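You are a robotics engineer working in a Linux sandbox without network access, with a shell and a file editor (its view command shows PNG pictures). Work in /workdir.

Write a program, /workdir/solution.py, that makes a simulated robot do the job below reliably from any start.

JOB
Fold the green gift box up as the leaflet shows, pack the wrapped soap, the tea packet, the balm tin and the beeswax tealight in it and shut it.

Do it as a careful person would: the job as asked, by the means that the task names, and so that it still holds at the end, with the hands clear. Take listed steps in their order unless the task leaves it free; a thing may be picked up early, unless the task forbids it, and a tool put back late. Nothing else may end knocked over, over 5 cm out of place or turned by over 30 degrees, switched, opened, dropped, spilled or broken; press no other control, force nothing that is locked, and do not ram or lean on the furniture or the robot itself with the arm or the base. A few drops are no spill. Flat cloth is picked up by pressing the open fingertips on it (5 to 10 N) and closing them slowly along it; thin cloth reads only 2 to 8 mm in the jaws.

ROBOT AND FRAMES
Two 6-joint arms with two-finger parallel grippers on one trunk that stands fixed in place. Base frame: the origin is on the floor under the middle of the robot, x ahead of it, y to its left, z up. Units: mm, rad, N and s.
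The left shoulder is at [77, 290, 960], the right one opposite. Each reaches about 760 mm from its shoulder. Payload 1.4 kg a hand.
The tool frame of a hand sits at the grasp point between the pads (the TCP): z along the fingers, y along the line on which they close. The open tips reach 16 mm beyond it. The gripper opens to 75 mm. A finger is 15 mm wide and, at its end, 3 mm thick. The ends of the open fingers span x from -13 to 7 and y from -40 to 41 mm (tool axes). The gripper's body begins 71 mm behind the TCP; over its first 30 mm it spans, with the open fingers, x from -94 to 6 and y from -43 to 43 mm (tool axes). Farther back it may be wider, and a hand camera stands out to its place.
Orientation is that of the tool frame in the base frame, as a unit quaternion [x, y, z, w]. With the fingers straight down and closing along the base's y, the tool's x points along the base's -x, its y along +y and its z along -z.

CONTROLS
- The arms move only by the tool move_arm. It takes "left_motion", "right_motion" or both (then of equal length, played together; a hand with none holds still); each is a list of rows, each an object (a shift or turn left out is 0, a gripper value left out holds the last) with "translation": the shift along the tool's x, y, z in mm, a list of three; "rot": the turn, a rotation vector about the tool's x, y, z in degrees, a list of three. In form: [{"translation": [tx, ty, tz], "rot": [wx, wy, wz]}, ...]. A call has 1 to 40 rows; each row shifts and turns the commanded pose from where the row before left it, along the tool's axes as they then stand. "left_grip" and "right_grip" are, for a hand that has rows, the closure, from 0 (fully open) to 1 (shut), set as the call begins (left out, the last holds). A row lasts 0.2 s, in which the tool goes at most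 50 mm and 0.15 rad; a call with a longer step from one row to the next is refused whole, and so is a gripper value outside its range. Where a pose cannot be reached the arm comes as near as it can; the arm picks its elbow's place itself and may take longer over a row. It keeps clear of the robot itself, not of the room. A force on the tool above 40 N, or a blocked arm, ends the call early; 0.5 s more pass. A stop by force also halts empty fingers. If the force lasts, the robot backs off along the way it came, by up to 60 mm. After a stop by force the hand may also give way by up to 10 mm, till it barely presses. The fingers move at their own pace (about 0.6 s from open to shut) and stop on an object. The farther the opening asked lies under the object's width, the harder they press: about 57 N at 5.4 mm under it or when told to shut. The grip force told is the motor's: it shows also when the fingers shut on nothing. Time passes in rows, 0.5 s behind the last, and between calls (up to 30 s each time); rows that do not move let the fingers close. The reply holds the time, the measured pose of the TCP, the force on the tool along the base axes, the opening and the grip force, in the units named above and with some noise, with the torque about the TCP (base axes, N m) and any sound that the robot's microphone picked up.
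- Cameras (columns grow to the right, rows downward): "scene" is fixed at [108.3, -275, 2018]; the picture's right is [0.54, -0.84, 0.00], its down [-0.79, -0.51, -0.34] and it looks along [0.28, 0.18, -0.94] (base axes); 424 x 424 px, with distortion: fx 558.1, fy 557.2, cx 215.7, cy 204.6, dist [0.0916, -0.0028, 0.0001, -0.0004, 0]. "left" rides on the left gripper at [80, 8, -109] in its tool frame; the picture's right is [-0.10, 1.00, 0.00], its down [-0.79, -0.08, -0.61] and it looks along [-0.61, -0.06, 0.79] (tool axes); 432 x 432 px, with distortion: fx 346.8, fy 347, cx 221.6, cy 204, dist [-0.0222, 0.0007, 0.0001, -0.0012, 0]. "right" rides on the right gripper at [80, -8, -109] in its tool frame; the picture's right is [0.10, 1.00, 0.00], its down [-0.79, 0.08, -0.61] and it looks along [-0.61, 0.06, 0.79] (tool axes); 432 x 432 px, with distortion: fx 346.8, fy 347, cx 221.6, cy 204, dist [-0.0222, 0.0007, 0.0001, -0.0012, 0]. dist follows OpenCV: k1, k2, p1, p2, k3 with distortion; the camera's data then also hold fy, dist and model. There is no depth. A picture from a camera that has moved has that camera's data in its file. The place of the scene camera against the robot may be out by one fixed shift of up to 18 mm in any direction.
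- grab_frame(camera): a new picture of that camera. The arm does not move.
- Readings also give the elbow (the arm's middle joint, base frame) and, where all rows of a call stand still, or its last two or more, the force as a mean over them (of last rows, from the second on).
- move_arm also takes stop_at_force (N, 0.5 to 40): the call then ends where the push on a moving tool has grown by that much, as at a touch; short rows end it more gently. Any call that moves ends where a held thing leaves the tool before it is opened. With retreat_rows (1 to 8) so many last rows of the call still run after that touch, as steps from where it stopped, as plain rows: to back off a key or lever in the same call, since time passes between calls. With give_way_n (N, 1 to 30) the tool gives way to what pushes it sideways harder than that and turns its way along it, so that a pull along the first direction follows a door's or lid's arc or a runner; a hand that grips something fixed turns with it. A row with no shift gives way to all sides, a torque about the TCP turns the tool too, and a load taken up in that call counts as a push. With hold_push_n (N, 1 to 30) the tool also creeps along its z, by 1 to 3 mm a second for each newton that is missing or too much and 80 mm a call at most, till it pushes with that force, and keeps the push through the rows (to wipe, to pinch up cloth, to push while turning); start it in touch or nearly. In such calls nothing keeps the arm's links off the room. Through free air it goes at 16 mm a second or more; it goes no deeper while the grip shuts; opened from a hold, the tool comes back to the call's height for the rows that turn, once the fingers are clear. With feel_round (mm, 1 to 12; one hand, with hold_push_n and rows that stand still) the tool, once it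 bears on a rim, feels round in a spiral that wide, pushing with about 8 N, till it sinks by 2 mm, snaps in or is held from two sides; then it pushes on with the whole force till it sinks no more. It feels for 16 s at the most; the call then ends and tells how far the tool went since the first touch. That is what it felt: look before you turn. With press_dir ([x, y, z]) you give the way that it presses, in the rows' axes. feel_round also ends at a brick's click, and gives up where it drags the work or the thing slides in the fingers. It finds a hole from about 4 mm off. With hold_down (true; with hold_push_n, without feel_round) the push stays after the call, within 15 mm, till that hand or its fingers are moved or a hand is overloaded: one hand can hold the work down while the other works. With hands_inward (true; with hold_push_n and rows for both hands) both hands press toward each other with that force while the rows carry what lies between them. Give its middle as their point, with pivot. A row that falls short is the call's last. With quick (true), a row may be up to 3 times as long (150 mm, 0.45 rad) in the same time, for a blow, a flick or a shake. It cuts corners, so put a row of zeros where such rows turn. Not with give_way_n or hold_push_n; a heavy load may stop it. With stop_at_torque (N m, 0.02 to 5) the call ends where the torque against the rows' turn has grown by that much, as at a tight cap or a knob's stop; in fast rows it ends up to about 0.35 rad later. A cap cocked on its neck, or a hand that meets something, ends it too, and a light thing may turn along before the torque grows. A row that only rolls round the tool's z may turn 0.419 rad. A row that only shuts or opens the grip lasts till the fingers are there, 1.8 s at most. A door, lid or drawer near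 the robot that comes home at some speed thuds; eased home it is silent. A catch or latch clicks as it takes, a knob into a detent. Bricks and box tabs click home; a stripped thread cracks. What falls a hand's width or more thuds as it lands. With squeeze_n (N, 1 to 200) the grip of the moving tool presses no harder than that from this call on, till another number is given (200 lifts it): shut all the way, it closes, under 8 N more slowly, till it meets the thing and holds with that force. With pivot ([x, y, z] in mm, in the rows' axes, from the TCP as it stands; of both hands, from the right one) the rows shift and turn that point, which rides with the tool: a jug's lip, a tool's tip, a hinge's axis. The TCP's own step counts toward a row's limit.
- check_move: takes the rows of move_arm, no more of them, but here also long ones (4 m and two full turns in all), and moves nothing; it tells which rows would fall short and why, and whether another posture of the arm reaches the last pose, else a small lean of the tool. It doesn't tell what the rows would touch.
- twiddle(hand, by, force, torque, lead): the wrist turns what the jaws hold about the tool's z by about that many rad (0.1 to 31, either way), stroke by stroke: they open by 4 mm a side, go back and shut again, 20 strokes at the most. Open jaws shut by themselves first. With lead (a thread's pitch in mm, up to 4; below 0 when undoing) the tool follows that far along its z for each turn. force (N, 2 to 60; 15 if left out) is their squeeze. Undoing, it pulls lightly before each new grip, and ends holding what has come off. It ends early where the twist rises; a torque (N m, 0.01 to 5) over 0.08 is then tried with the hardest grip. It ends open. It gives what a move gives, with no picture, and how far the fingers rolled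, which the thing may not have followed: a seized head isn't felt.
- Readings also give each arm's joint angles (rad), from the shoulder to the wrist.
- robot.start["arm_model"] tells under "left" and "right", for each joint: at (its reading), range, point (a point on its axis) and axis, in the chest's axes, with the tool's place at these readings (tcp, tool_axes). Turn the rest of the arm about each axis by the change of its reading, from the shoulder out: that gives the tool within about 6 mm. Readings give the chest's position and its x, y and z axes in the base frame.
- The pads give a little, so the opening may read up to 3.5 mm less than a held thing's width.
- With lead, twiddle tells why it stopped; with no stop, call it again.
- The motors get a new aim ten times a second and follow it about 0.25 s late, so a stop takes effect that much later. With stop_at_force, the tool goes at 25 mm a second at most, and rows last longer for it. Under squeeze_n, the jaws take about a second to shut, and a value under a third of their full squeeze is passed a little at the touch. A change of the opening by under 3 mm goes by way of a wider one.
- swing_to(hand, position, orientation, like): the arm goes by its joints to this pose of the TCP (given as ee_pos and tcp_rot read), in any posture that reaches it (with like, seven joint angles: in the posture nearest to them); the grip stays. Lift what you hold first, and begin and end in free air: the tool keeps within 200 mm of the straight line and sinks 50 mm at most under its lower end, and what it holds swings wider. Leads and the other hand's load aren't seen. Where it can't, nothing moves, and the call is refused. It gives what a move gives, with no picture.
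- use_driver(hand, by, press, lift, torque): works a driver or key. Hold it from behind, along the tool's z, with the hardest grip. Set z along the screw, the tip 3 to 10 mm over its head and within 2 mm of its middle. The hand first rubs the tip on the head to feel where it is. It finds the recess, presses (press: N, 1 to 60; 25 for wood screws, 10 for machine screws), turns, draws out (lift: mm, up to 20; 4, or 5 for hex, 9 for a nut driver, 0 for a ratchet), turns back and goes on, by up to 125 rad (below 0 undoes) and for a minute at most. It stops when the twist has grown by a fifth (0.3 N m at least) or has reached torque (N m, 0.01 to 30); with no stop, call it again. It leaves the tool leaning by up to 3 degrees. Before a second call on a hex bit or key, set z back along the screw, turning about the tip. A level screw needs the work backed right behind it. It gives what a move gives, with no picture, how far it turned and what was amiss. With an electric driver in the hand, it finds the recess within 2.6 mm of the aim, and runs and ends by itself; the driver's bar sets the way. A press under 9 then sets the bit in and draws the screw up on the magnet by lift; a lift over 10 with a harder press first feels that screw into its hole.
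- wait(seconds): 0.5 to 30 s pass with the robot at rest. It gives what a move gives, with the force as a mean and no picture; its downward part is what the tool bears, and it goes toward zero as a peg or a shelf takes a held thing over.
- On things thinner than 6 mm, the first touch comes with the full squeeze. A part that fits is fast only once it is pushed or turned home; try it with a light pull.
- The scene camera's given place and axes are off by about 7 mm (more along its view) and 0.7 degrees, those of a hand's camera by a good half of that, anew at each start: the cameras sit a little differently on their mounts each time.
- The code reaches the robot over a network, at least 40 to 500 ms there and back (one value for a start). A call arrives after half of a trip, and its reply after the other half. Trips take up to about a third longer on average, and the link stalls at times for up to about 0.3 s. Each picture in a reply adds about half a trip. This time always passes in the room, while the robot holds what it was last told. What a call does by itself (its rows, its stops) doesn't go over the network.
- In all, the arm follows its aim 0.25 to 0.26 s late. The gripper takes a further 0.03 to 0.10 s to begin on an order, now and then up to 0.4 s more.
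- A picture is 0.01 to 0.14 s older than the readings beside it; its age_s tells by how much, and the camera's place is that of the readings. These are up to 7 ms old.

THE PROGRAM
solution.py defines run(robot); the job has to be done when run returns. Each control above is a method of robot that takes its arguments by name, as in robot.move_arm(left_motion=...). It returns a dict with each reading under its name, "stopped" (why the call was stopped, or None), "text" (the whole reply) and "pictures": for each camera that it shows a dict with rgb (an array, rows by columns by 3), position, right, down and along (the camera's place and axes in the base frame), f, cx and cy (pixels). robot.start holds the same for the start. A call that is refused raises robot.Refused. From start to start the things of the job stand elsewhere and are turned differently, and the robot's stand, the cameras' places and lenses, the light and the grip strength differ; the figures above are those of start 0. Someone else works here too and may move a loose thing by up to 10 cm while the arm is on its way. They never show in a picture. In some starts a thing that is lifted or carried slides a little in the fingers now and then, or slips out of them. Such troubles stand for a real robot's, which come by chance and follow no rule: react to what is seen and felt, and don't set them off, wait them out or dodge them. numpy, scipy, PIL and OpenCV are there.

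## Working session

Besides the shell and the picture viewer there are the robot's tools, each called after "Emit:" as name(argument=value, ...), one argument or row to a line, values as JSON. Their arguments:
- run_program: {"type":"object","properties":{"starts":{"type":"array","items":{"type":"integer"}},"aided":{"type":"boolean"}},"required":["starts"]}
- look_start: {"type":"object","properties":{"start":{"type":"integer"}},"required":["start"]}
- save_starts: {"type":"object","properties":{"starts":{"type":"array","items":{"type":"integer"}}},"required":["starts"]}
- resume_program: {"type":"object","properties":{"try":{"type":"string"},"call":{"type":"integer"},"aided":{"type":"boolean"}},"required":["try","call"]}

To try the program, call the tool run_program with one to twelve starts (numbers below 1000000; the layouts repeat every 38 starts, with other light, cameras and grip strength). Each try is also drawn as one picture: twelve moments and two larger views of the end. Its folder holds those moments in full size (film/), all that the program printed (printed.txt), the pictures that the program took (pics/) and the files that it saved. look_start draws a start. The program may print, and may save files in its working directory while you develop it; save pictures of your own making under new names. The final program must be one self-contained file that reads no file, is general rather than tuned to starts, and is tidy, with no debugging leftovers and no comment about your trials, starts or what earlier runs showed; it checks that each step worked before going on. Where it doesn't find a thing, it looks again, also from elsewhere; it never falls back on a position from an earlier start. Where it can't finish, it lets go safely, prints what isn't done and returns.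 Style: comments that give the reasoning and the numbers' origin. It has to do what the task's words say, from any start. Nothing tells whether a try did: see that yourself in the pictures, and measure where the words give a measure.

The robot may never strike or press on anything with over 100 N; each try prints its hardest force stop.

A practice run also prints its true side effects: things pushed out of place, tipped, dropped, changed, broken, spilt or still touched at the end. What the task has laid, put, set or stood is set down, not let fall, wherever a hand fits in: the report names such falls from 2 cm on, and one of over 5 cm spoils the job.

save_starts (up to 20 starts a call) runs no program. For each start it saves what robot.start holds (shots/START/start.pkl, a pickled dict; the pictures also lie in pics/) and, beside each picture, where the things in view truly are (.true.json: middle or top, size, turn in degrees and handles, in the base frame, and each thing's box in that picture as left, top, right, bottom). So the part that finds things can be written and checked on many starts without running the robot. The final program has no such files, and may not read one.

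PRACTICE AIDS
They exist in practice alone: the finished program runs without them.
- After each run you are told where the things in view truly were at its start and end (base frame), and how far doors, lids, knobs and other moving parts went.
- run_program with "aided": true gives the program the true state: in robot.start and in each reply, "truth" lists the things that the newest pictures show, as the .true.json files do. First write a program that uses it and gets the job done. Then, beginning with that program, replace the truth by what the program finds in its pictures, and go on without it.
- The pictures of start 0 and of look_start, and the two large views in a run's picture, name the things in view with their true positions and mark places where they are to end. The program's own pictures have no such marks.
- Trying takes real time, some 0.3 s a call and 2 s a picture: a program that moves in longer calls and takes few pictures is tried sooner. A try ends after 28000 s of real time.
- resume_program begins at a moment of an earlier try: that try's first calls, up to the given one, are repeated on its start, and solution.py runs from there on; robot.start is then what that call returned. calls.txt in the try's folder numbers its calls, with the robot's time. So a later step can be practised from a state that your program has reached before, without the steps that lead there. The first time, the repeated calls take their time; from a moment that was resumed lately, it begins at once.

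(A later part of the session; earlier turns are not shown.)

```bash
cd /workdir; cat src/e_room.py src/f_rig.py
```

```text
# ---------------------------------------------------------------- the gifts and the table

PURPLE, PALE, YELLOW = range(3)
# Half length, half width, radius of the corners, height, and the colour that marks it.
GIFT_SHAPES = {
    'soap': (30, 20, 2, 18, PURPLE),
    'tea packet': (30, 22, 1, 18, PALE),
    'tealight': (19.5, 19.5, 19.5, 16, YELLOW),
    'balm tin': (25, 25, 25, 18, PALE),
}
TIN_LABEL = 21.3  # radius of the orange label inside the tin's bare rim


class Gift:
    """A gift where it lies: the middle of its underside, and the heading of its length."""

    def __init__(self, name, p, yaw=0.0):
        self.name, self.p, self.yaw, self.axes = name, np.array(p, float), yaw, spin(yaw)
        length, width, self.corner, self.height, self.colour = GIFT_SHAPES[name]
        self.half, self.round = np.array([length, width]), self.corner == length

    def corners(self, grown=0.0):
        """Points around the underside, then around the top."""
        angles = np.arange(7.5, 360, 15)
        ways = np.c_[cos(angles), sin(angles)]
        outline = np.c_[np.sign(ways) * (self.half - self.corner) + ways * (self.corner + grown), 0 * angles]
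        return self.p + np.vstack([outline, outline + EZ * self.height]) @ self.axes.T

    def side_distance(self, points):
        beyond = np.abs((points - self.p) @ self.axes[:, :2]) - self.half + self.corner
        return np.linalg.norm(np.maximum(beyond, 0), axis=-1) - self.corner

    def distance(self, points):
        side, above = self.side_distance(points), points[..., 2] - self.p[2] - self.height
        return np.where(above > 0, np.hypot(np.maximum(side, 0), above), side)


def colour_shares(view):
    """Brightness, and the shares of red, green and blue in it."""
    rgb = cv2.GaussianBlur(view.rgb, (0, 0), 0.7)
    total = rgb.sum(-1)
    return total, *np.moveaxis(rgb, -1, 0) / (total + 10)


def ramp(value, none, full):
    return np.clip((value - none) / (full - none), 0, 1).astype(np.float32)


def gift_colours(view):
    """How purple, pale and yellow each pixel is.

    Blue's share is 0.2 on wood and 0.3 on white; the yellow measure is 0.12 on
    wood and 0.24 on wax. Glare shifts both, hence the wide ramps.
    """
    total, red, green, blue = colour_shares(view)
    lit = ramp(total, 130, 220) * ramp(view.greenness, 0.12, 0.05)
    purple = ramp(green, 0.315, 0.295) * ramp(blue, 0.28, 0.33) * ramp(total, 80, 140)
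    yellow = ramp(green - blue - 0.6 * (red - green), 0.05, 0.24)
    return np.dstack([purple, ramp(blue, 0.21, 0.3) * lit * (1 - purple), yellow * lit])


def gift_pattern(gift, cell, level, view=None):
    """Weights by colour that give 1 on a perfect match: its colour within its outline, none just outside."""
    half = int(50 / cell)

    def area(grown, part=slice(None)):
        points = view.feet(gift.corners(grown)[part], level) if view else gift.corners(grown)
        fine = np.zeros((4 * (2 * half + 1),) * 2, np.float32)
        paint(fine, ((points - gift.p) / cell + half) * 4 + 1.5, 1)
        return cv2.resize(fine, None, fx=0.25, fy=0.25, interpolation=cv2.INTER_AREA)

    def even(weights):
        return weights / weights.sum()

    body, top = area(0), slice(24, None)
    around = even(area(5) - body)
    pattern = np.zeros(body.shape + (3,), np.float32)
    if gift.name == 'balm tin':
        label = area(TIN_LABEL - gift.corner, top)
        pattern[..., YELLOW] = 0.6 * (even(label) - even(body - label))
        pattern[..., PALE] = 0.6 * (even(body - label) - around / 2 - even(label) / 2)
    else:
        # Print covers the middle, and it is the rim that tells the place.
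        pattern[..., gift.colour] = even(body - 0.6 * area(-7, top)) - around
    if gift.name == 'tealight':
        # The tin's label is nearly as yellow, but has a pale rim.
        pattern[..., PALE] = 0.7 * (even(area(12) - area(8)) - even(area(6) - area(2)))
    return pattern


def match_gift(gift, views, low, high, cell, yaws):
    """Places over an area, the gift's best match at each, and the heading among yaws that gives it.

    On coarse cells the views are merged; on fine ones each has its own outline, sides and all.
    """
    fine, half = cell < 2, int(50 / cell)
    level = gift.p[2] - TABLE + gift.height * (1 if fine else 0.6)
    grid = table_grid(low - half * cell, high + (half + 0.5) * cell, cell, level)
    places = grid[half:-half, half:-half] - EZ * (level + TABLE - gift.p[2])
    layers = []
    for view, colours in views:
        pixels = view.project(grid)
        shown = view.shows(pixels).astype(np.float32)
        if shown[half:-half, half:-half].any():
            layers.append((view, shown, sample(colours, pixels) * shown[..., None]))
    if layers and not fine:
        count = sum(shown for _, shown, _ in layers)
        layers = [(None, np.minimum(count, 1), sum(layer[2] for layer in layers) / np.maximum(count, 1)[..., None])]
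    scores = []
    for yaw in yaws:
        total = weight = np.zeros(places.shape[:2])
        for view, shown, colours in layers:
            pattern = gift_pattern(Gift(gift.name, gift.p, yaw), cell, level, view)
            extent = np.abs(pattern).sum(-1)
            share = ramp(cv2.matchTemplate(shown, extent / extent.sum(), cv2.TM_CCORR), 0.6, 1)
            total, weight = total + share * cv2.matchTemplate(colours, pattern, cv2.TM_CCORR), weight + share
        scores.append(total / (weight + 0.15))
    return places.reshape(-1, 3), np.max(scores, 0).ravel(), np.array(yaws)[np.argmax(scores, 0).ravel()]


def weakest_side(gift, views):
    """Contrast across the poorest quarter of a gift's outline. A corner of some larger thing has none there."""
    inset, colour = (TIN_LABEL - gift.corner, YELLOW) if gift.name == 'balm tin' else (0, gift.colour)
    total, count = np.zeros(48), np.zeros(48)
    for view, colours in views:
        outline = gift.corners(inset)[24 * bool(inset):]
        hull = cv2.convexHull(view.feet(outline, gift.p[2] - TABLE)[:, :2].astype(np.float32))[:, 0] - gift.p[:2]
        middle = (hull.min(0) + hull.max(0)) / 2
        ways = np.c_[cos(np.arange(48) * 7.5), sin(np.arange(48) * 7.5)]
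        normals = (np.roll(hull, -1, 0) - hull) @ [[0, -1], [1, 0]]
        radii = 1 / (ways @ normals.T / (((hull - middle) * normals).sum(1) + 1e-9)).max(1)
        pixels = view.project(gift.p + np.stack([np.c_[middle + ways * (radii[:, None] + d), 0 * radii] for d in (-2.5, 2.5)]))
        shown = view.shows(pixels).all(0)
        inner, outer = sample(colours, pixels)[..., colour]
        total, count = total + shown * (inner - outer), count + shown
    total, count = (ndimage.uniform_filter1d(a, 12, mode='wrap') for a in (total, count))
    return (total / (count + 0.1)).min()


def find_gift(name, views, low, high, others=(), floor=0.0):
    """Search an area for a gift that lies at the height floor; None if it does not show."""
    views = [(view, gift_colours(view)) for view in views]
    gift = Gift(name, [0, 0, TABLE + floor])
    steps = np.arange(1) if gift.round else np.arange(-3, 4)
    places, scores, yaws = match_gift(gift, views, np.array(low[:2], float), np.array(high[:2], float), 3.0,
                                      [0] if gift.round else range(0, 180, 15))
    for other in others:
        scores *= (other.name == name) | (other.side_distance(places) > 5)
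    best = 0.4, None
    find_gift.score = []  #DBG
    for _ in range(3):
        k = scores.argmax()
        if scores[k] < 0.12 or best[0] > 1.0:
            break
        gift = Gift(name, places[k], yaws[k])
        scores *= np.linalg.norm(places - gift.p, axis=1) > 30
        for reach, cell, step in ((9, 1.5, 5), (3, 1.0, 1.5)):
            near, match, turned = match_gift(gift, views, gift.p[:2] - reach, gift.p[:2] + reach, cell, gift.yaw + step * steps)
            gift = Gift(name, near[match.argmax()], turned[match.argmax()])
        side = weakest_side(gift, views)
        find_gift.score.append("%.2f+%.2f" % (match.max(), side))  #DBG
        if side > 0.08 and match.max() + side > best[0]:
            best = match.max() + side, gift
    return best[1]


class Room:
    """The table's edges, and the height of whatever else stands on it."""

    CELL = 10.0
    LOW, HIGH = np.array([100.0, -700.0, TABLE]), np.array([1000.0, 800.0])
    EASEL, EASEL_SLOPE = 280.0, 2.2  # the leaflet's stand: its height, and its rise per mm behind its foot
    GEAR, TUBE = 145.0, 85.0  # heights of the tallest candle gear and of the mould tubes

    def __init__(self):
        self.near = self.right = None
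        self.grid = table_grid(self.LOW, self.HIGH, self.CELL)
        self.assume(490)

    def assume(self, reach):
        """Until they are seen, reckon with low things up to x = reach, and the easel's height beyond."""
        self.set_heights(np.where(self.grid[..., 0] > reach, self.EASEL, self.TUBE))

    def set_heights(self, heights):
        self.heights = heights
        free = np.arange(0, 420, self.CELL) >= heights[..., None]
        self.field = (ndimage.distance_transform_edt(free) - 0.5) * self.CELL

    def distance(self, points):
        cells = np.moveaxis((points - self.LOW) / self.CELL, -1, 0)
        return ndimage.map_coordinates(self.field, cells, order=1, mode='nearest')

    def inside(self, points):
        """How far points lie within the table's near edge and right end."""
        return np.minimum(points[..., 0] - self.near, points[..., 1] - self.right)

    def find_edges(self, views):
        """The top is more yellow than the floor; its edges run along the base's axes."""
        cell, low = 4.0, np.array([100.0, -700.0])
        grid = table_grid(low, (750, 300), cell)
        steps = [[], []]
        for view in views:
            pixels = view.project(grid)
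            red, green, blue = np.moveaxis(sample(view.rgb, pixels), -1, 0)
            yellow = np.where(view.shows(pixels) & (sample(view.greenness, pixels) < 0.05), green - blue, np.nan)
            for axis in (0, 1):
                steps[axis].append(np.clip(np.roll(yellow, -2, axis) - np.roll(yellow, 2, axis), -20, 20))
        edges = []
        for axis in (0, 1):
            step = np.array(steps[axis])
            rise = np.nansum(step, (0, 2 - axis)) / (np.isfinite(step).sum((0, 2 - axis)) + 150)
            rise = ndimage.uniform_filter1d(rise, 4)[:100]
            edges.append(low[axis] + (rise.argmax() - 0.5) * cell)
        self.near, self.right = edges

    def find_things(self, views, from_above, box, gifts):
        """Map what stands on the table: it is where no picture sees wood, the card or a gift."""
        on_table = self.inside(self.grid) > 8
        unknown = on_table & (cKDTree(box.cloud()[:, :2]).query(self.grid[..., :2], distance_upper_bound=20)[0] > 20)
        taken = unknown.copy()
        for view in views:
            view.mask(gifts)
            total, _, green, blue = colour_shares(view)
            pixels = view.project(self.grid)
            wood = view.shows(pixels) & unknown & (np.abs(sample(blue, pixels) - 0.2) < 0.06)
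            if wood.sum() > 30:
                usual = [np.median(sample(image, pixels)[wood]) for image in (total, green, blue)]
                bare = (total > 0.3 * usual[0]) & (np.abs(green - usual[1]) < 0.022) & (np.abs(blue - usual[2]) < 0.055)
                bare = cv2.blur((bare | (view.covered > 0)).astype(np.float32), (5, 5))
                taken &= ~(view.shows(pixels) & (sample(bare, pixels) > 0.7))
        taken = ndimage.binary_opening(taken, np.ones((3, 3)))
        depth = np.cumsum(taken, 0) - np.maximum.accumulate(np.cumsum(taken, 0) * ~taken, 0)
        heights = taken * np.clip(depth * self.CELL * self.EASEL_SLOPE, self.GEAR, self.EASEL)
        self.set_heights(np.maximum(heights, self.find_tubes(from_above) * on_table * (self.TUBE + 5)))

    def find_tubes(self, views):
        """The mould tubes have the colour of the wood; only the pale rings of their mouths show."""
        cell = self.CELL / 5
        grid = table_grid(self.LOW, self.HIGH, cell, self.TUBE)
        radii = np.hypot(*np.mgrid[-13:14, -13:14]) * cell
        ring, around = (ramp(np.abs(radii - radius), 2.5, 0.5) for radius in (15.5, 21))
        total = weight = 0
        for view in views:
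            pixels = view.project(grid)
            shown = ((sample(view.covered, pixels) == 0) & view.camera.within(pixels)).astype(np.float32)
            share = ramp(cv2.filter2D(shown, -1, around / around.sum()), 0.6, 1)
            pale = sample(gift_colours(view)[..., PALE], pixels) * shown
            match = cv2.filter2D(pale, -1, ring / ring.sum() - 1.5 * around / around.sum())
            total, weight = total + share * cv2.dilate(match, np.ones((3, 3))), weight + share
        self.dbg = total / (weight + 0.3)  #DBG
        mouths = (total / (weight + 0.3) > 0.27).astype(np.uint8)
        return cv2.dilate(mouths, (radii < 20).astype(np.uint8))[::5, ::5]

# ---------------------------------------------------------------- moving

JAWS = 75.0  # the gripper's widest opening
ROOM_FRAME = Box(ZERO, 0)


def pointing_down(lean, toward=0, roll=0):
    """Tool axes with the fingers down, and then swung out by lean toward a heading."""
    return spin(toward) @ turn(EY * (180 - lean) * DEG) @ spin(roll)


HOME = {hand: Pose([290, 330 * SIDE[hand], 960], pointing_down(5), ZERO) for hand in HANDS}


def gift_gaps(balls, gift):
    return (gift.distance(balls[..., :3]) - balls[..., 3] - 3).min(-1)


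class Rig:
    """The robot, and what is known of the things before it."""

    def __init__(self, robot):
        self.robot, self.reply = robot, robot.start
        self.arms = {hand: Arm(hand, robot.start) for hand in HANDS}
        self.cameras = {hand: Camera(self.arms[hand], robot.start['pictures'][hand]) for hand in HANDS}
        self.room, self.box, self.gifts = Room(), None, {}
        self.tried = Counter()  # how often each step, and each way of doing one, has been tried
        self.expected = {}  # the angles that the step at hand should leave

    def read(self, reply):
        self.reply = reply
        for arm in self.arms.values():
            arm.read(reply)

    def run(self, targets, openings=None, **options):
        """Play joint targets on one arm or both; the shorter list waits at its end."""
        count, hitches = max(map(len, targets.values())), 0
        paths = {hand: path + path[-1:] * (count - len(path)) for hand, path in targets.items()}
        grips = {hand + '_grip': 1 - width / JAWS for hand, width in (openings or {}).items()}
        for hand in openings or {}:
            self.arms[hand].pinching = False
        while any(paths.values()):
            idle = {hand: np.r_[arm.aim, arm.lead] for hand, arm in self.arms.items() if hand not in paths and arm.lead.any()}
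            rows = {hand + '_motion': self.arms[hand].rows(path[:40]) for hand, path in paths.items()}
            try:
                self.read(self.robot.move_arm(**rows, **grips, **options))
            except self.robot.Refused as refusal:
                self.recover_commands(paths)
                raise Trouble(refusal) from None
            stop = self.reply['stopped']
            grips = grips if stop else {}
            hitch = re.search(r'row (\d+)', stop) if stop else re.search(r'out of reach.*?row (\d+)', self.reply['text'])
            done = min(int(hitch[1]), 40, max(map(len, paths.values()))) - 1 if hitch else 0 if stop else 40
            paths = {hand: path[done:] for hand, path in paths.items()}
            hitches += bool(stop or hitch)
            if stop:
                for arm in self.arms.values():
                    arm.forget_command(arm.trim)
                if hitches > 2 or not self.is_harmless(stop, paths):
                    raise Stopped(stop.split(';')[0])
                # A stop takes the push off both hands; build it up again, and go on.
                paths.update({hand: [target] * len(next(iter(paths.values()))) for hand, target in idle.items()})
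                paths = {hand: [path[0] * np.repeat([1, share], 6) for share in (0, 0.3, 0.6, 0.85)] + path
                         for hand, path in paths.items()}
            elif hitch:
                self.recover_commands(paths)
                if hitches > 2:
                    raise CutShort('the robot cut a move short')

    def is_harmless(self, stop, paths):
        """Whether a stop came of a fingertip's tap on the table, or of card passing between open jaws."""
        if 'held thing' in stop:
            return not any(arm.pinching for arm in self.arms.values())
        return 'force' in stop and all(np.linalg.norm(forward(hand, path[0][:6])[0] - self.arms[hand].read_p) < 12
                                       for hand, path in paths.items())

    def recover_commands(self, hands):
        """Rows that were cut short leave the command unknown; a swing to where the hand is sets it anew."""
        for hand in hands:
            self.arms[hand].forget_command(self.arms[hand].trim)
            try:
                self.read(self.robot.swing_to(hand=hand, position=self.reply[hand + '_ee_pos'],
                                              orientation=self.reply[hand + '_tcp_rot'],
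                                              like=self.reply[hand + '_joint angles']))
            except self.robot.Refused:
                pass

    def snap(self, hand):
        picture = self.robot.grab_frame(camera=hand)['pictures'][hand]
        view = View(self.cameras[hand], picture, self.arms[OTHER[hand]].balls_now())
        view.mask(self.gifts.values())
        return view

    def clearance(self, balls, gifts, cloud=None):
        """Room to spare (mm) between an arm and all but the other arm, for one set of balls or an array of sets.

        The stand fills x < 165, |y| < 420, z < 860, and the shoulders are posts on it; these and
        the mapped things are given 12 mm. Table and box count only when the box's cloud is given.
        """
        balls = np.delete(balls, np.s_[UPPER:UPPER + 5], -2)
        centres, radii = balls[..., :3], balls[..., 3]
        beyond = np.stack([centres[..., 0] - 165, np.abs(centres[..., 1]) - 420, centres[..., 2] - 860], -1)
        posts = np.linalg.norm([centres[..., 0] - 65, np.abs(centres[..., 1]) - 300, np.maximum(centres[..., 2] - 1000, 0)], axis=0) - 50
        gaps = np.min([np.linalg.norm(np.maximum(beyond, 0), axis=-1), posts, self.room.distance(centres)], 0) - 12
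        gaps[..., MOTOR] = np.minimum(gaps[..., MOTOR], centres[..., MOTOR, 2] - TABLE - 55)  # above the box's walls
        if cloud is not None:
            gaps = np.min([gaps, centres[..., 2] - TABLE - 3, cloud.query(centres, distance_upper_bound=90)[0] - 2], 0)
        return np.min([(gaps - radii).min(-1)] + [gift_gaps(balls, gift) for gift in gifts], 0)

    def route(self, hand, goal, opening, other=None):
        """Targets that take a hand to a pose through free air, and its balls along them.

        If the other arm's balls are given, the way leads round those too.
        """
        arm = self.arms[hand]
        cloud = self.box and cKDTree(self.box.cloud())
        start, end, home = arm.aim, arm.target(goal)[:6], arm.target(HOME[hand])[:6]

        def raised(q, lift, drawn_in=0):
            p, tool = arm.true(q)[:2]
            for back in drawn_in + np.array([0, 30, 60, 100, -50]):
                above, slack = arm.solve(p + EZ * lift + unit((arm.origin - p) * [1, 1, 0]) * back, tool)[:2]
                if slack > 0.08:
                    return above
            return q

        def balls_at(q):
            p, tool, points, _ = arm.true(q)
            return np.vstack([arm.balls(p, tool, points, opening), np.c_[p + arm.load @ tool.T, [2] * len(arm.load)]])

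        detours = [(30,), (70,), (140,), (220,), (50, 100), (110, 180)]
        best = (-np.inf,)
        for stops in ([], *([raised(start, *detour), raised(end, *detour)] for detour in detours),
                      [raised(start, 90), home, raised(end, 90)], [home]):
            corners = [start, *stops, end]
            path = [target for a, b in zip(corners, corners[1:]) for target in arm.joint_line(a, b)]
            joints = [start] + [target[:6] for target in path]
            balls = np.array([balls_at(start)] + [balls_at(q) for a, b in zip(joints, joints[1:]) for q in blend(a, b, 2)])
            gaps = self.clearance(balls, self.gifts.values(), cloud)
            if other is not None:
                gaps = np.minimum(gaps, [ball_gap(own, other) - 12 for own in balls])
            wanted = min(gaps[0], gaps[-1], 18) - 2
            if gaps.min() > best[0] + 2:
                best = gaps.min(), path, balls[::2]
            if gaps.min() >= wanted:
                break
        if best[0] < min(gaps[0], gaps[-1] * (other is None), 0) - 6:
            raise Trouble('no free way for the %s hand' % hand)
        return best[1:]

    def travel(self, goals, openings=None, detour=True):
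        """Take one hand or both to poses: at once if they keep clear of each other, else in turn."""
        openings = openings or {}
        widths = {hand: max(arm.opening, openings.get(hand, 0)) for hand, arm in self.arms.items()}
        now = {hand: arm.balls_now() for hand, arm in self.arms.items()}
        paths, balls = {}, {hand: [now[hand]] for hand in HANDS}

        def go(first):
            for hand in goals:
                self.arms[hand].trim[:] = 0
            self.run({hand: [np.r_[self.arms[hand].aim, np.zeros(6)]] * waits(hand, first) + path
                      for hand, path in paths.items()}, openings)

        def waits(hand, first):
            return len(paths[first]) if first and hand != first else 0

        for hand, goal in goals.items():
            paths[hand], balls[hand] = self.route(hand, goal, widths[hand])
        wanted = max(12, min(30, *(ball_gap(balls['left'][k], balls['right'][k]) - 3 for k in (0, -1))))
        for first in (None, *goals):
            moments = range(sum(map(len, paths.values())) + 1)
            if all(ball_gap(*(balls[hand][np.clip(k - waits(hand, first), 0, len(balls[hand]) - 1)] for hand in HANDS))
                   >= wanted for k in moments):
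                return go(first)
        for first in goals:
            try:
                paths[first], there = self.route(first, goals[first], widths[first], now[OTHER[first]])
                for second in goals.keys() - {first}:
                    paths[second] = self.route(second, goals[second], widths[second], there[-1])[0]
            except Trouble:
                continue
            return go(first)
        dbg('  travel by way of home', detour)  #DBG
        if not detour:
            raise Trouble("the hands are in each other's way")
        self.travel(HOME, detour=False)
        self.travel(goals, openings, detour=False)

    def let_go(self):
        """Ease the fingers open, and draw low hands back the way they point."""
        low = {hand: arm.pose() for hand, arm in self.arms.items() if arm.where(TIP)[2] < TABLE + 130}
        for distance in (0, 70):
            targets = {}
            for hand, pose in low.items():
                arm = self.arms[hand]
                arm.trim[:] = 0
                back = unit(EZ - pose.axes[:, 2]) * distance
                targets[hand] = [arm.target(pose.moved(back * f)) for f in blend(0, 1, 6)]
            widths = {hand: min(self.arms[hand].opening + 14, JAWS) for hand in low if self.arms[hand].opening > 1}
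            try:
                if targets:
                    self.run(targets, None if distance else widths, squeeze_n=200)
            except Trouble:
                pass  # a stop has taken the strain off as well


class Hand:
    """An arm that is given poses, and tells places, in the frame of the thing it works on."""

    def __init__(self, rig, name, frame=ROOM_FRAME):
        self.rig, self.name, self.arm, self.frame = rig, name, rig.arms[name], frame

    def target(self, pose):
        return self.arm.target(pose.within(self.frame))

    def where(self, point):
        return (self.arm.where(point) - self.frame.p) @ self.frame.axes

    def play(self, poses, opening=None, **options):
        play_together({self: poses}, None if opening is None else {self.name: opening}, **options)

    def glide(self, goal, step=12):
        """Go to a pose in a straight line."""
        poses = self.arm.aimed_pose().line_to(goal.within(self.frame), step)
        self.rig.run({self.name: [self.arm.target(pose) for pose in poses]})

    def settle(self, goal, tolerance=1.5, tries=3):
        settle_together({self: goal}, tolerance, tries)

    def pinch(self, pose, force):
        """Shut the jaws on something with a force (N), and tell how thick it is."""
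        self.play([pose] * 7, 0, squeeze_n=force)
        self.arm.pinching = True
        return self.arm.opening

    def untrim(self):
        self.arm.trim[:] = 0


def play_together(poses, openings=None, **options):
    targets = {hand.name: [hand.target(pose) for pose in path] for hand, path in poses.items()}
    next(iter(poses)).rig.run(targets, openings, **options)


def settle_together(goals, tolerance, tries):
    """Friction leaves the joints short of their aim; nudge them until the fingertips are within tolerance (mm)."""
    for _ in range(tries):
        moves = {}
        for hand, goal in goals.items():
            twisted = np.linalg.norm(turn_between(hand.arm.pose().axes, hand.frame.axes @ goal.axes)) > 0.015
            miss = hand.where(TIP) - goal.p - goal.axes @ TIP
            # Friction alone shows as up to about 8 N; beyond that the hand rests on something.
            resting = miss[2] > 0 and hand.arm.force[2] + sum(force[2] for _, force in goal.pushes) > 9
            if not resting and (twisted or np.linalg.norm(miss) > tolerance):
                hand.arm.correct(hand.target(goal))
                moves[hand] = [goal] * 2
        if not moves:
            return
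        play_together(moves)
```

```bash
cd /workdir; cat src/g_look.py src/h_plan.py
```

```text
# ---------------------------------------------------------------- looking

def viewpoint(rig, hand, points, opening, distances, dislike, other):
    """The pose from which a hand's camera shows most of some points, with the other arm's balls at `other`.

    dislike gives a cost from the distance, the line of sight and the tool's axes.
    """
    arm, camera = rig.arms[hand], rig.cameras[hand]
    seat, seat_axes = camera.seat()
    sights = [(0, 0)] + list(product(range(0, 360, 30), (15, 30, 45, 55)))
    table = np.array([(distance, toward, 180 - tilt, roll) for distance in distances
                      for toward, tilt in sights for roll in range(0, 360, 20)], float)
    aimed = Rotation.from_euler('ZYZ', table[:, 1:], degrees=True).as_matrix()
    # The fingers fill the picture's lower middle, so the camera aims a little above them.
    axes = aimed @ turn(EX * (-9 if opening else -14) * DEG)
    eye, tool = points.mean(0) - aimed[..., 2] * table[:, :1], axes @ seat_axes.T
    p = eye - tool @ seat
    _, slack, joints, _ = arm.solve(p, tool)
    keep = slack > 0.1
    table, aimed, axes, eye, tool, p, slack, joints = (a[keep] for a in (table, aimed, axes, eye, tool, p, slack, joints))
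    balls = arm.balls(p, tool, joints, opening)
    margin = np.minimum(rig.clearance(balls, rig.gifts.values(), rig.box and cKDTree(rig.box.cloud())) - 20, (slack - 0.1) * 120)
    pixels = camera.pixels((points - eye[:, None]) @ axes)
    seen = camera.within(pixels)
    columns, rows = (pixels * seen[..., None]).astype(int).transpose(2, 0, 1)
    seen &= camera.hand_mask(opening)[rows, columns] == 0
    value = 40 * seen.mean(1) + np.minimum(margin, 10) - dislike(table[:, 0], aimed[..., 2], tool)
    best = (-np.inf, None)
    for k in np.argsort(-value):
        if value[k] <= best[0]:
            break
        if margin[k] > 0 and ball_gap(balls[k], other) > 45:
            rays, offsets = unit(points - eye[k]), other[:, :3] - eye[k]
            aside = (offsets ** 2).sum(1) - np.maximum(rays @ offsets.T, 0) ** 2
            hidden = seen[k] & (aside < (other[:, 3] + 20) ** 2).any(1)
            best = max(best, (value[k] - 40 * hidden.mean(), k))
    if best[1] is None:
        return None, None
    return Pose(p[best[1]], tool[best[1]], ZERO), balls[best[1]]


def tilt_of(sight):
    return np.arccos(np.clip(-sight[..., 2], -1, 1)) / DEG


def look(rig, points, distances, tilt, stereo=True):
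    """Take a picture with each hand of its points, from about that tilt, both at once. The fingers are shut."""
    goals, sights = {}, []
    balls = {hand: rig.arms[hand].balls_at(rig.arms[hand].target(HOME[hand])[:6], 0) for hand in HANDS}
    for hand in points:
        def dislike(distance, sight, tool):
            # Each hand keeps to its own side, and two lines of sight tell most when 50 degrees apart.
            cost = 0.04 * (distance - distances[0]) + 0.25 * np.abs(tilt_of(sight) - tilt) + 12 * np.maximum(SIDE[hand] * sight[:, 1] + 0.2, 0)
            return cost + sum(0.25 * np.maximum(50 - np.arccos(np.clip(sight @ before, -1, 1)) / DEG, 0) for before in sights)

        pose, there = viewpoint(rig, hand, points[hand], 0, distances, dislike, balls[OTHER[hand]])
        if pose:
            goals[hand], balls[hand] = pose, there
            sights += [unit(points[hand].mean(0) - pose.p - pose.axes @ rig.cameras[hand].seat()[0])] * stereo
    with suppress(CutShort):  # a picture from nearby does as well
        rig.travel({**HOME, **goals}, dict.fromkeys(goals, 0))
    return [rig.snap(hand) for hand in goals]


def patch(x, y, half):
    """Points over a square of the table."""
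    return table_grid((x - half, y - half), (x + half + 1, y + half + 1), half / 3).reshape(-1, 3)


def survey(rig, shift):
    """Pictures of all the table that the arms can reach, in overlapping squares."""
    views = []
    for left, right in (((400, 380), (380, -380)), ((600, 330), (580, -330)), ((580, 130), (380, -130)), ((380, 130), (580, -130))):
        squares = {'left': patch(*left, 140) + shift, 'right': patch(*right, 140) + shift}
        views += look(rig, squares, (450, 520), 10, stereo=False)
    return views


def calibration_views(rig, hand):
    """Six pictures of the blank with the fingers open, from postures as unlike as may be."""
    rig.travel({OTHER[hand]: HOME[OTHER[hand]]})
    outline, views = rig.box.corners(), []
    for y, nearest in ((60, 420), (-40, 320), (170, 320), (60, 330), (0, 280), (130, 280)):
        def dislike(distance, sight, tool):
            alike = [np.arccos(np.clip(((tool * view.tool).sum((1, 2)) - 1) / 2, -1, 1)) / DEG for view in views]
            return 0.08 * (distance - nearest) + 0.4 * np.maximum(tilt_of(sight) - 35, 0) - 0.4 * np.min(alike + [0 * distance + 50], 0)

        points = outline[np.abs(rig.box.local(outline)[:, 1] - y) < 190]
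        pose, _ = viewpoint(rig, hand, points, JAWS, nearest + np.array([0, 70, 150, 250]), dislike,
                            rig.arms[OTHER[hand]].balls_now())
        if pose:
            with suppress(CutShort):
                rig.travel({hand: pose}, {hand: JAWS})
            views.append(rig.snap(hand))
    return views


def get_bearings(rig):
    """Find the blank, calibrate the arms on it, and map the table and the gifts."""
    spread = np.r_[30, 30, 5, [1] * len(CREASES)]
    for shift in (ZERO, np.array([-50, 60, 0]), np.array([50, -60, 0])):
        wide = survey(rig, shift)
        rig.box, area = search_box(wide, Box([450, -100], 0), 400, range(0, 360, 10), 30)
        dbg('coarse', rig.box.p, rig.box.yaw, int(area))  #DBG
        if area < 40000:  # under half of the blank
            continue
        rig.room.assume(rig.box.p[0] + 140)
        close = {hand: calibration_views(rig, hand) for hand in HANDS[::-1]}
        views = wide + close['right'] + close['left']
        (box, _, share), = fit_boxes([(rig.box, spread, views)], (40, 40, 30, 30, 20, 15, 10, 6, 4, 3, 3), True)
        for view in views:
            view.mask()
        tips = [tip for own in close.values() if own for tip in fingertips(own)]
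        (rig.box, _, share), = fit_boxes([(box, spread, views)], (4, 3, 3), True, tips)
        dbg('calibrated %.2f' % share, len(views), len(tips), 'tips')  #DBG
        if share > 0.65:  # a sound fit has 0.8 to 0.9 of its edges in place
            break
        for arm in rig.arms.values():
            arm.errors = np.zeros(18)
    else:
        raise Trouble('the flat box was not found')
    rig.box = Box(rig.box.p, rig.box.yaw)
    rig.room.find_edges(views)
    for name in GIFT_SHAPES:
        note_gift(rig, name, views)
    rig.room.find_things(views, wide, rig.box, rig.gifts.values())
    missing = [name for name in GIFT_SHAPES if name not in rig.gifts]
    for name in missing:
        seek_gift(rig, name)
    if missing:
        rig.room.find_things(views, wide, rig.box, rig.gifts.values())


def note_gift(rig, name, views, middle=None, reach=0):
    """Search views for a gift, about a place or all over the table, and note where it lies."""
    low, high = (rig.room.near, rig.room.right), (780, 560)
    if middle is not None:
        low, high = np.maximum(middle[:2] - reach, low), middle[:2] + reach
    gift = find_gift(name, views, low, high, rig.gifts.values(), 0 if middle is None else middle[2] - TABLE)
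    gift = dbg_found(name, gift, len(views))  #DBG
    if gift:
        rig.gifts[name] = gift
    return gift


def seek_gift(rig, name, last=None):
    """Look for a gift about where it last was, and then all over the table."""
    rig.gifts.pop(name, None)
    if last is not None:
        for half in (90, 150):
            if note_gift(rig, name, look(rig, dict.fromkeys(HANDS, patch(*last[:2], half)), (330, 400, 470), 10), last, half + 30):
                return
    for shift in ([40, 50, 0], [-60, -40, 0]):
        if note_gift(rig, name, survey(rig, np.array(shift))):
            return
    raise Trouble('the %s was not found' % name)


def check_box(rig, expected=None):
    """Look at the box and fit it anew. The creases in `expected` have been worked, and should have those angles."""
    expected = expected or {}
    guess, views = rig.box.bent(expected), []
    moved = [kin for name in expected for kin in family(name)]
    for nearest, tilt in ((330, 35), (440, 20), (380, 45)):
        points = np.vstack([guess.corners()] + [guess.corners([name]) for name in moved] * 3)
        views = views[-2:] + look(rig, dict.fromkeys(HANDS, points), (nearest, nearest + 70, nearest + 150), tilt)
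        if not views:
            continue
        box, spread, share = measure_box(views, guess, list(expected))
        if share < 0.55:
            # Someone may have moved it, by up to 10 cm.
            found = search_box(views, guess, 150, guess.yaw + np.arange(-48, 49, 6), 0)[0]
            box, spread, share = max((box, spread, share), measure_box(views, found, list(expected)), key=lambda fit: fit[2])
        dbg_box(rig, box, spread, share)  #DBG
        if share > 0.45:
            guess = box
            if all(spread[3 + CREASES.index(name)] < 3 for name in expected if name != 'top'):
                break
    if share <= 0.45:
        raise Trouble('the box does not look as it should')
    rig.box = box
    return views


def confirm_box(rig, hand):
    """Just before touching the box, see that it is still there, and take this arm's own word for where."""
    spread = np.r_[3, 3, 1, [2] * len(CREASES)]
    view = rig.snap(hand)
    (box, left, share), = fit_boxes([(rig.box, spread, [view])], (14, 8, 5, 4))
    dbg('  confirm %.2f' % share, rig.box.local(box.p), '%.1f' % (box.yaw - rig.box.yaw), len(view.edges(box, 4)[0]))  #DBG
    if share < 0.3 and len(view.edges(box, 4)[0]) > 25:
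        raise Trouble('the box has been moved')
    rig.box = Box(box.p, box.yaw, rig.box.angles)

# ---------------------------------------------------------------- choosing how to do a step

AMPLE = 15.0  # mm of clearance beyond which more is no better
# A plan's score is the worth of its tightest clearance, less its costs. Above GOOD
# only the safety margins are touched; under WORST the hands would meet something.
GOOD, WORST = -9.0, -22.0
Plan = namedtuple('Plan', 'score hand way other_way balls')
NO_PLAN = Plan(-40.0, None, None, None, None)


def worth(margin):
    """What a clearance counts for; eating into the safety margins counts three times."""
    return np.minimum(margin, AMPLE) + 2 * np.minimum(margin, 0)


class Part:
    """One hand's part in a step: the ways to do it, each with a cost and key poses in the box's frame.

    The hand is to keep clear of the cloud, and to be able to press down with `need` (N).
    """

    def __init__(self, ways, costs, keys, opening, cloud, need=None, shortlist=40):
        self.ways, self.costs, self.opening, self.shortlist = ways, np.array(costs), opening, shortlist
        self.p, self.axes = (np.array([[getattr(pose, field) for pose in row] for row in keys]) for field in ('p', 'axes'))
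        self.need = None if need is None else np.broadcast_to(need, len(ways))
        balls = np.vstack([hand_balls('left', opening)[~ENDS], hand_balls('right', opening)[8]])
        centres = balls[:, :3] @ np.swapaxes(self.axes, -1, -2) + self.p[..., None, :]
        gaps = np.minimum(centres[..., 2] - 3, cKDTree(cloud).query(centres, distance_upper_bound=52)[0] - 2)
        self.margins = (gaps - balls[:, 3]).min((1, 2))

    def reach(self, rig, hand, boxes, ways):
        """Poses, joints, margins and costs of some ways with the box at these places, as far as the arm alone tells."""
        p = np.concatenate([box.p + self.p[ways] @ box.axes.T for box in boxes], 1)
        axes = np.concatenate([box.axes @ self.axes[ways] for box in boxes], 1)
        _, slack, points, joint_axes = rig.arms[hand].solve(p, axes)
        margins, costs = np.minimum(self.margins[ways], (slack.min(1) - 0.08) * 120), self.costs[ways]
        if self.need is not None:
            tips = p + axes @ TIP
            margins = np.minimum(margins, rig.room.inside(tips).min(1) - 5)
            costs = costs + 40 * np.maximum(0, 1 - strongest_press(tips, points, joint_axes).min(1) / self.need[ways])
        return p, axes, points, margins, costs

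    def rate(self, rig, hand, boxes, gifts):
        """The most promising ways, with their margins, costs and balls."""
        ways = np.nonzero(self.margins > -8)[0]
        p, axes, points, margins, costs = self.reach(rig, hand, boxes, ways)
        best = np.argsort(costs - worth(margins))
        best = best[margins[best] > -8][:self.shortlist]
        balls = rig.arms[hand].balls(p[best], axes[best], points[best], self.opening)
        margins = np.minimum(margins[best], rig.clearance(balls, gifts).min(1))
        return [self.ways[k] for k in ways[best]], margins, costs[best], balls


def low_corner(axes):
    """x of that corner of a fingertip which meets a level surface first."""
    return -5 * np.clip(axes[2, 0] / 0.1, -1, 1)


# How a holding hand may lean, toward which heading, and rolled by how much.
STANCES = list(product((10, 18, 25, 32, 40, 48), range(0, 360, 30), (0, 45, -45, 90, -90)))
STANCE_AXES = [pointing_down(*stance) for stance in STANCES]


def holding(spots, cloud, shortlist=300):
    """The part of a hand that presses the card down, on one of some spots given as (need, x, y, z)."""
    ways = [(spot[1:], k) for spot in spots for k in range(len(STANCES))]
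    needs = np.repeat([spot[0] for spot in spots], len(STANCES))
    costs = 0.05 * np.array([STANCES[k][0] for _, k in ways]) + 40 * np.maximum(0, 1 - Hold.FORCE / needs)
    keys = [[Pose((x, y, z + lift), STANCE_AXES[k]) for lift in (0, 50)] for (x, y, z), k in ways]
    return Part(ways, costs, keys, 0, cloud, np.minimum(needs, Hold.FORCE), shortlist)


class Hold(Hand):
    """A hand that presses the card on the table with its shut fingertips."""

    FORCE = 20.0

    def __init__(self, rig, name, way):
        super().__init__(rig, name, rig.box)
        self.spot, self.axes, self.force = np.array(way[0], float), STANCE_AXES[way[1]], self.FORCE
        self.corner = np.array([low_corner(self.axes), 0, 16])

    def pose(self, height, share=0):
        return Pose(self.spot + EZ * height, self.axes, self.corner, -EZ * self.force * share)

    def landing(self):
        return [self.pose(height) for height in (38, 26, 16, 10, 6, 3, 0, -2)]

    def press(self):
        poses = self.landing()
        while True:
            try:
                return self.play(poses + [self.pose(0, share) for share in blend(0, 1, 5)])
            except Stopped:  # the arm counts as blocked a little sooner in some postures
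                poses, self.force = [], 0.8 * self.force
                if self.force < 10:
                    raise

    def release(self):
        self.play([self.pose(0, share) for share in (0.6, 0.3, 0)] + [self.pose(height) for height in (10, 30, 50, 70)])


class Step:
    """Something done to the box by a working hand, mostly with the other one's help.

    A step is laid out in the box's own frame, so it can be tried for size wherever the box may stand.
    """

    help = None  # the other hand's part
    # Key poses of the helper and of the worker that must clear each other, and how far the former is sunk.
    meetings = ((0, slice(None), 0), (0, slice(None), 40), (1, 0, 0))
    footing = ()  # places that must have the table under them

    def __init__(self, box, name):
        self.box, self.name, self.label = Box(ZERO, 0, box.angles), name, (type(self).__name__, name)

    def mismatch(self, way, other_ways):
        """Cost of combining a way with each of the helper's."""
        return 0

    def stands(self, rig, box):
        return all(rig.room.inside(box.at(*point)) > 0 for point in self.footing)

    def plan(self, rig, boxes, gifts, floor=NO_PLAN.score):
        """The best pair of ways above a floor, with the box at these places. Ways tried before count less."""
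        best = NO_PLAN._replace(score=floor)
        for hand in HANDS * self.stands(rig, boxes[0]):
            ways, margins, costs, balls = self.work.rate(rig, hand, boxes, gifts)
            costs = costs + [5 * rig.tried[self.label, hand, way] for way in ways]
            helper = None
            for k in np.argsort(costs - worth(margins)):
                if worth(margins[k]) - costs[k] <= best.score:
                    break
                if not self.help:
                    best = Plan(worth(margins[k]) - costs[k], hand, ways[k], None, balls[k])
                    break
                helper = helper or self.help.rate(rig, OTHER[hand], boxes, gifts)
                other_ways, other_margins, other_costs, other_balls = helper
                if not other_ways:
                    break
                cost = costs[k] + other_costs + self.mismatch(ways[k], other_ways)
                margin = np.minimum(other_margins, margins[k])
                order = np.argsort(cost - worth(margin))
                for some in np.split(order, range(20, len(order), 20)):
                    if worth(margin[some[0]]) - cost[some[0]] <= best.score:
                        break
                    # The robot judges arms by their commands, and a pressing hand's lies some 40 mm lower.
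                    gaps = [self.gaps(other_balls[some, theirs] - [0, 0, sunk, 0], balls[k, own]) - 12
                            for theirs, own, sunk in self.meetings]
                    scores = worth(np.minimum(margin[some], np.min(gaps, 0))) - cost[some]
                    if scores.max() > best.score:
                        j = some[scores.argmax()]
                        best = Plan(scores.max(), hand, ways[k], other_ways[j], np.vstack([balls[k], other_balls[j]]))
        return best if best.hand else NO_PLAN

    @staticmethod
    def gaps(sets, balls):
        """Gap between some balls and each of several sets. Neighbours overlap, so the outermost will do."""
        sets, balls = sets[..., OUTERMOST, :], balls[..., OUTERMOST, :].reshape(-1, 4)
        nearest = (cdist(sets[..., :3].reshape(-1, 3), balls[:, :3]) - balls[:, 3]).min(1)
        return (nearest.reshape(len(sets), -1) - sets[..., 3]).min(1)

    def take_up(self, rig, plan, hover, opening):
        """Bring the hands over their places, look once more, and have the helper hold the card down."""
        other = OTHER[plan.hand]
        waiting = Hold(rig, other, plan.other_way).pose(50).within(rig.box) if self.help else HOME[other]
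        rig.travel({plan.hand: hover.within(rig.box), other: waiting}, {plan.hand: opening, other: 0})
        confirm_box(rig, plan.hand)
        hold = self.help and Hold(rig, other, plan.other_way)
        if hold:
            hold.press()
        return Hand(rig, plan.hand, rig.box), hold
```

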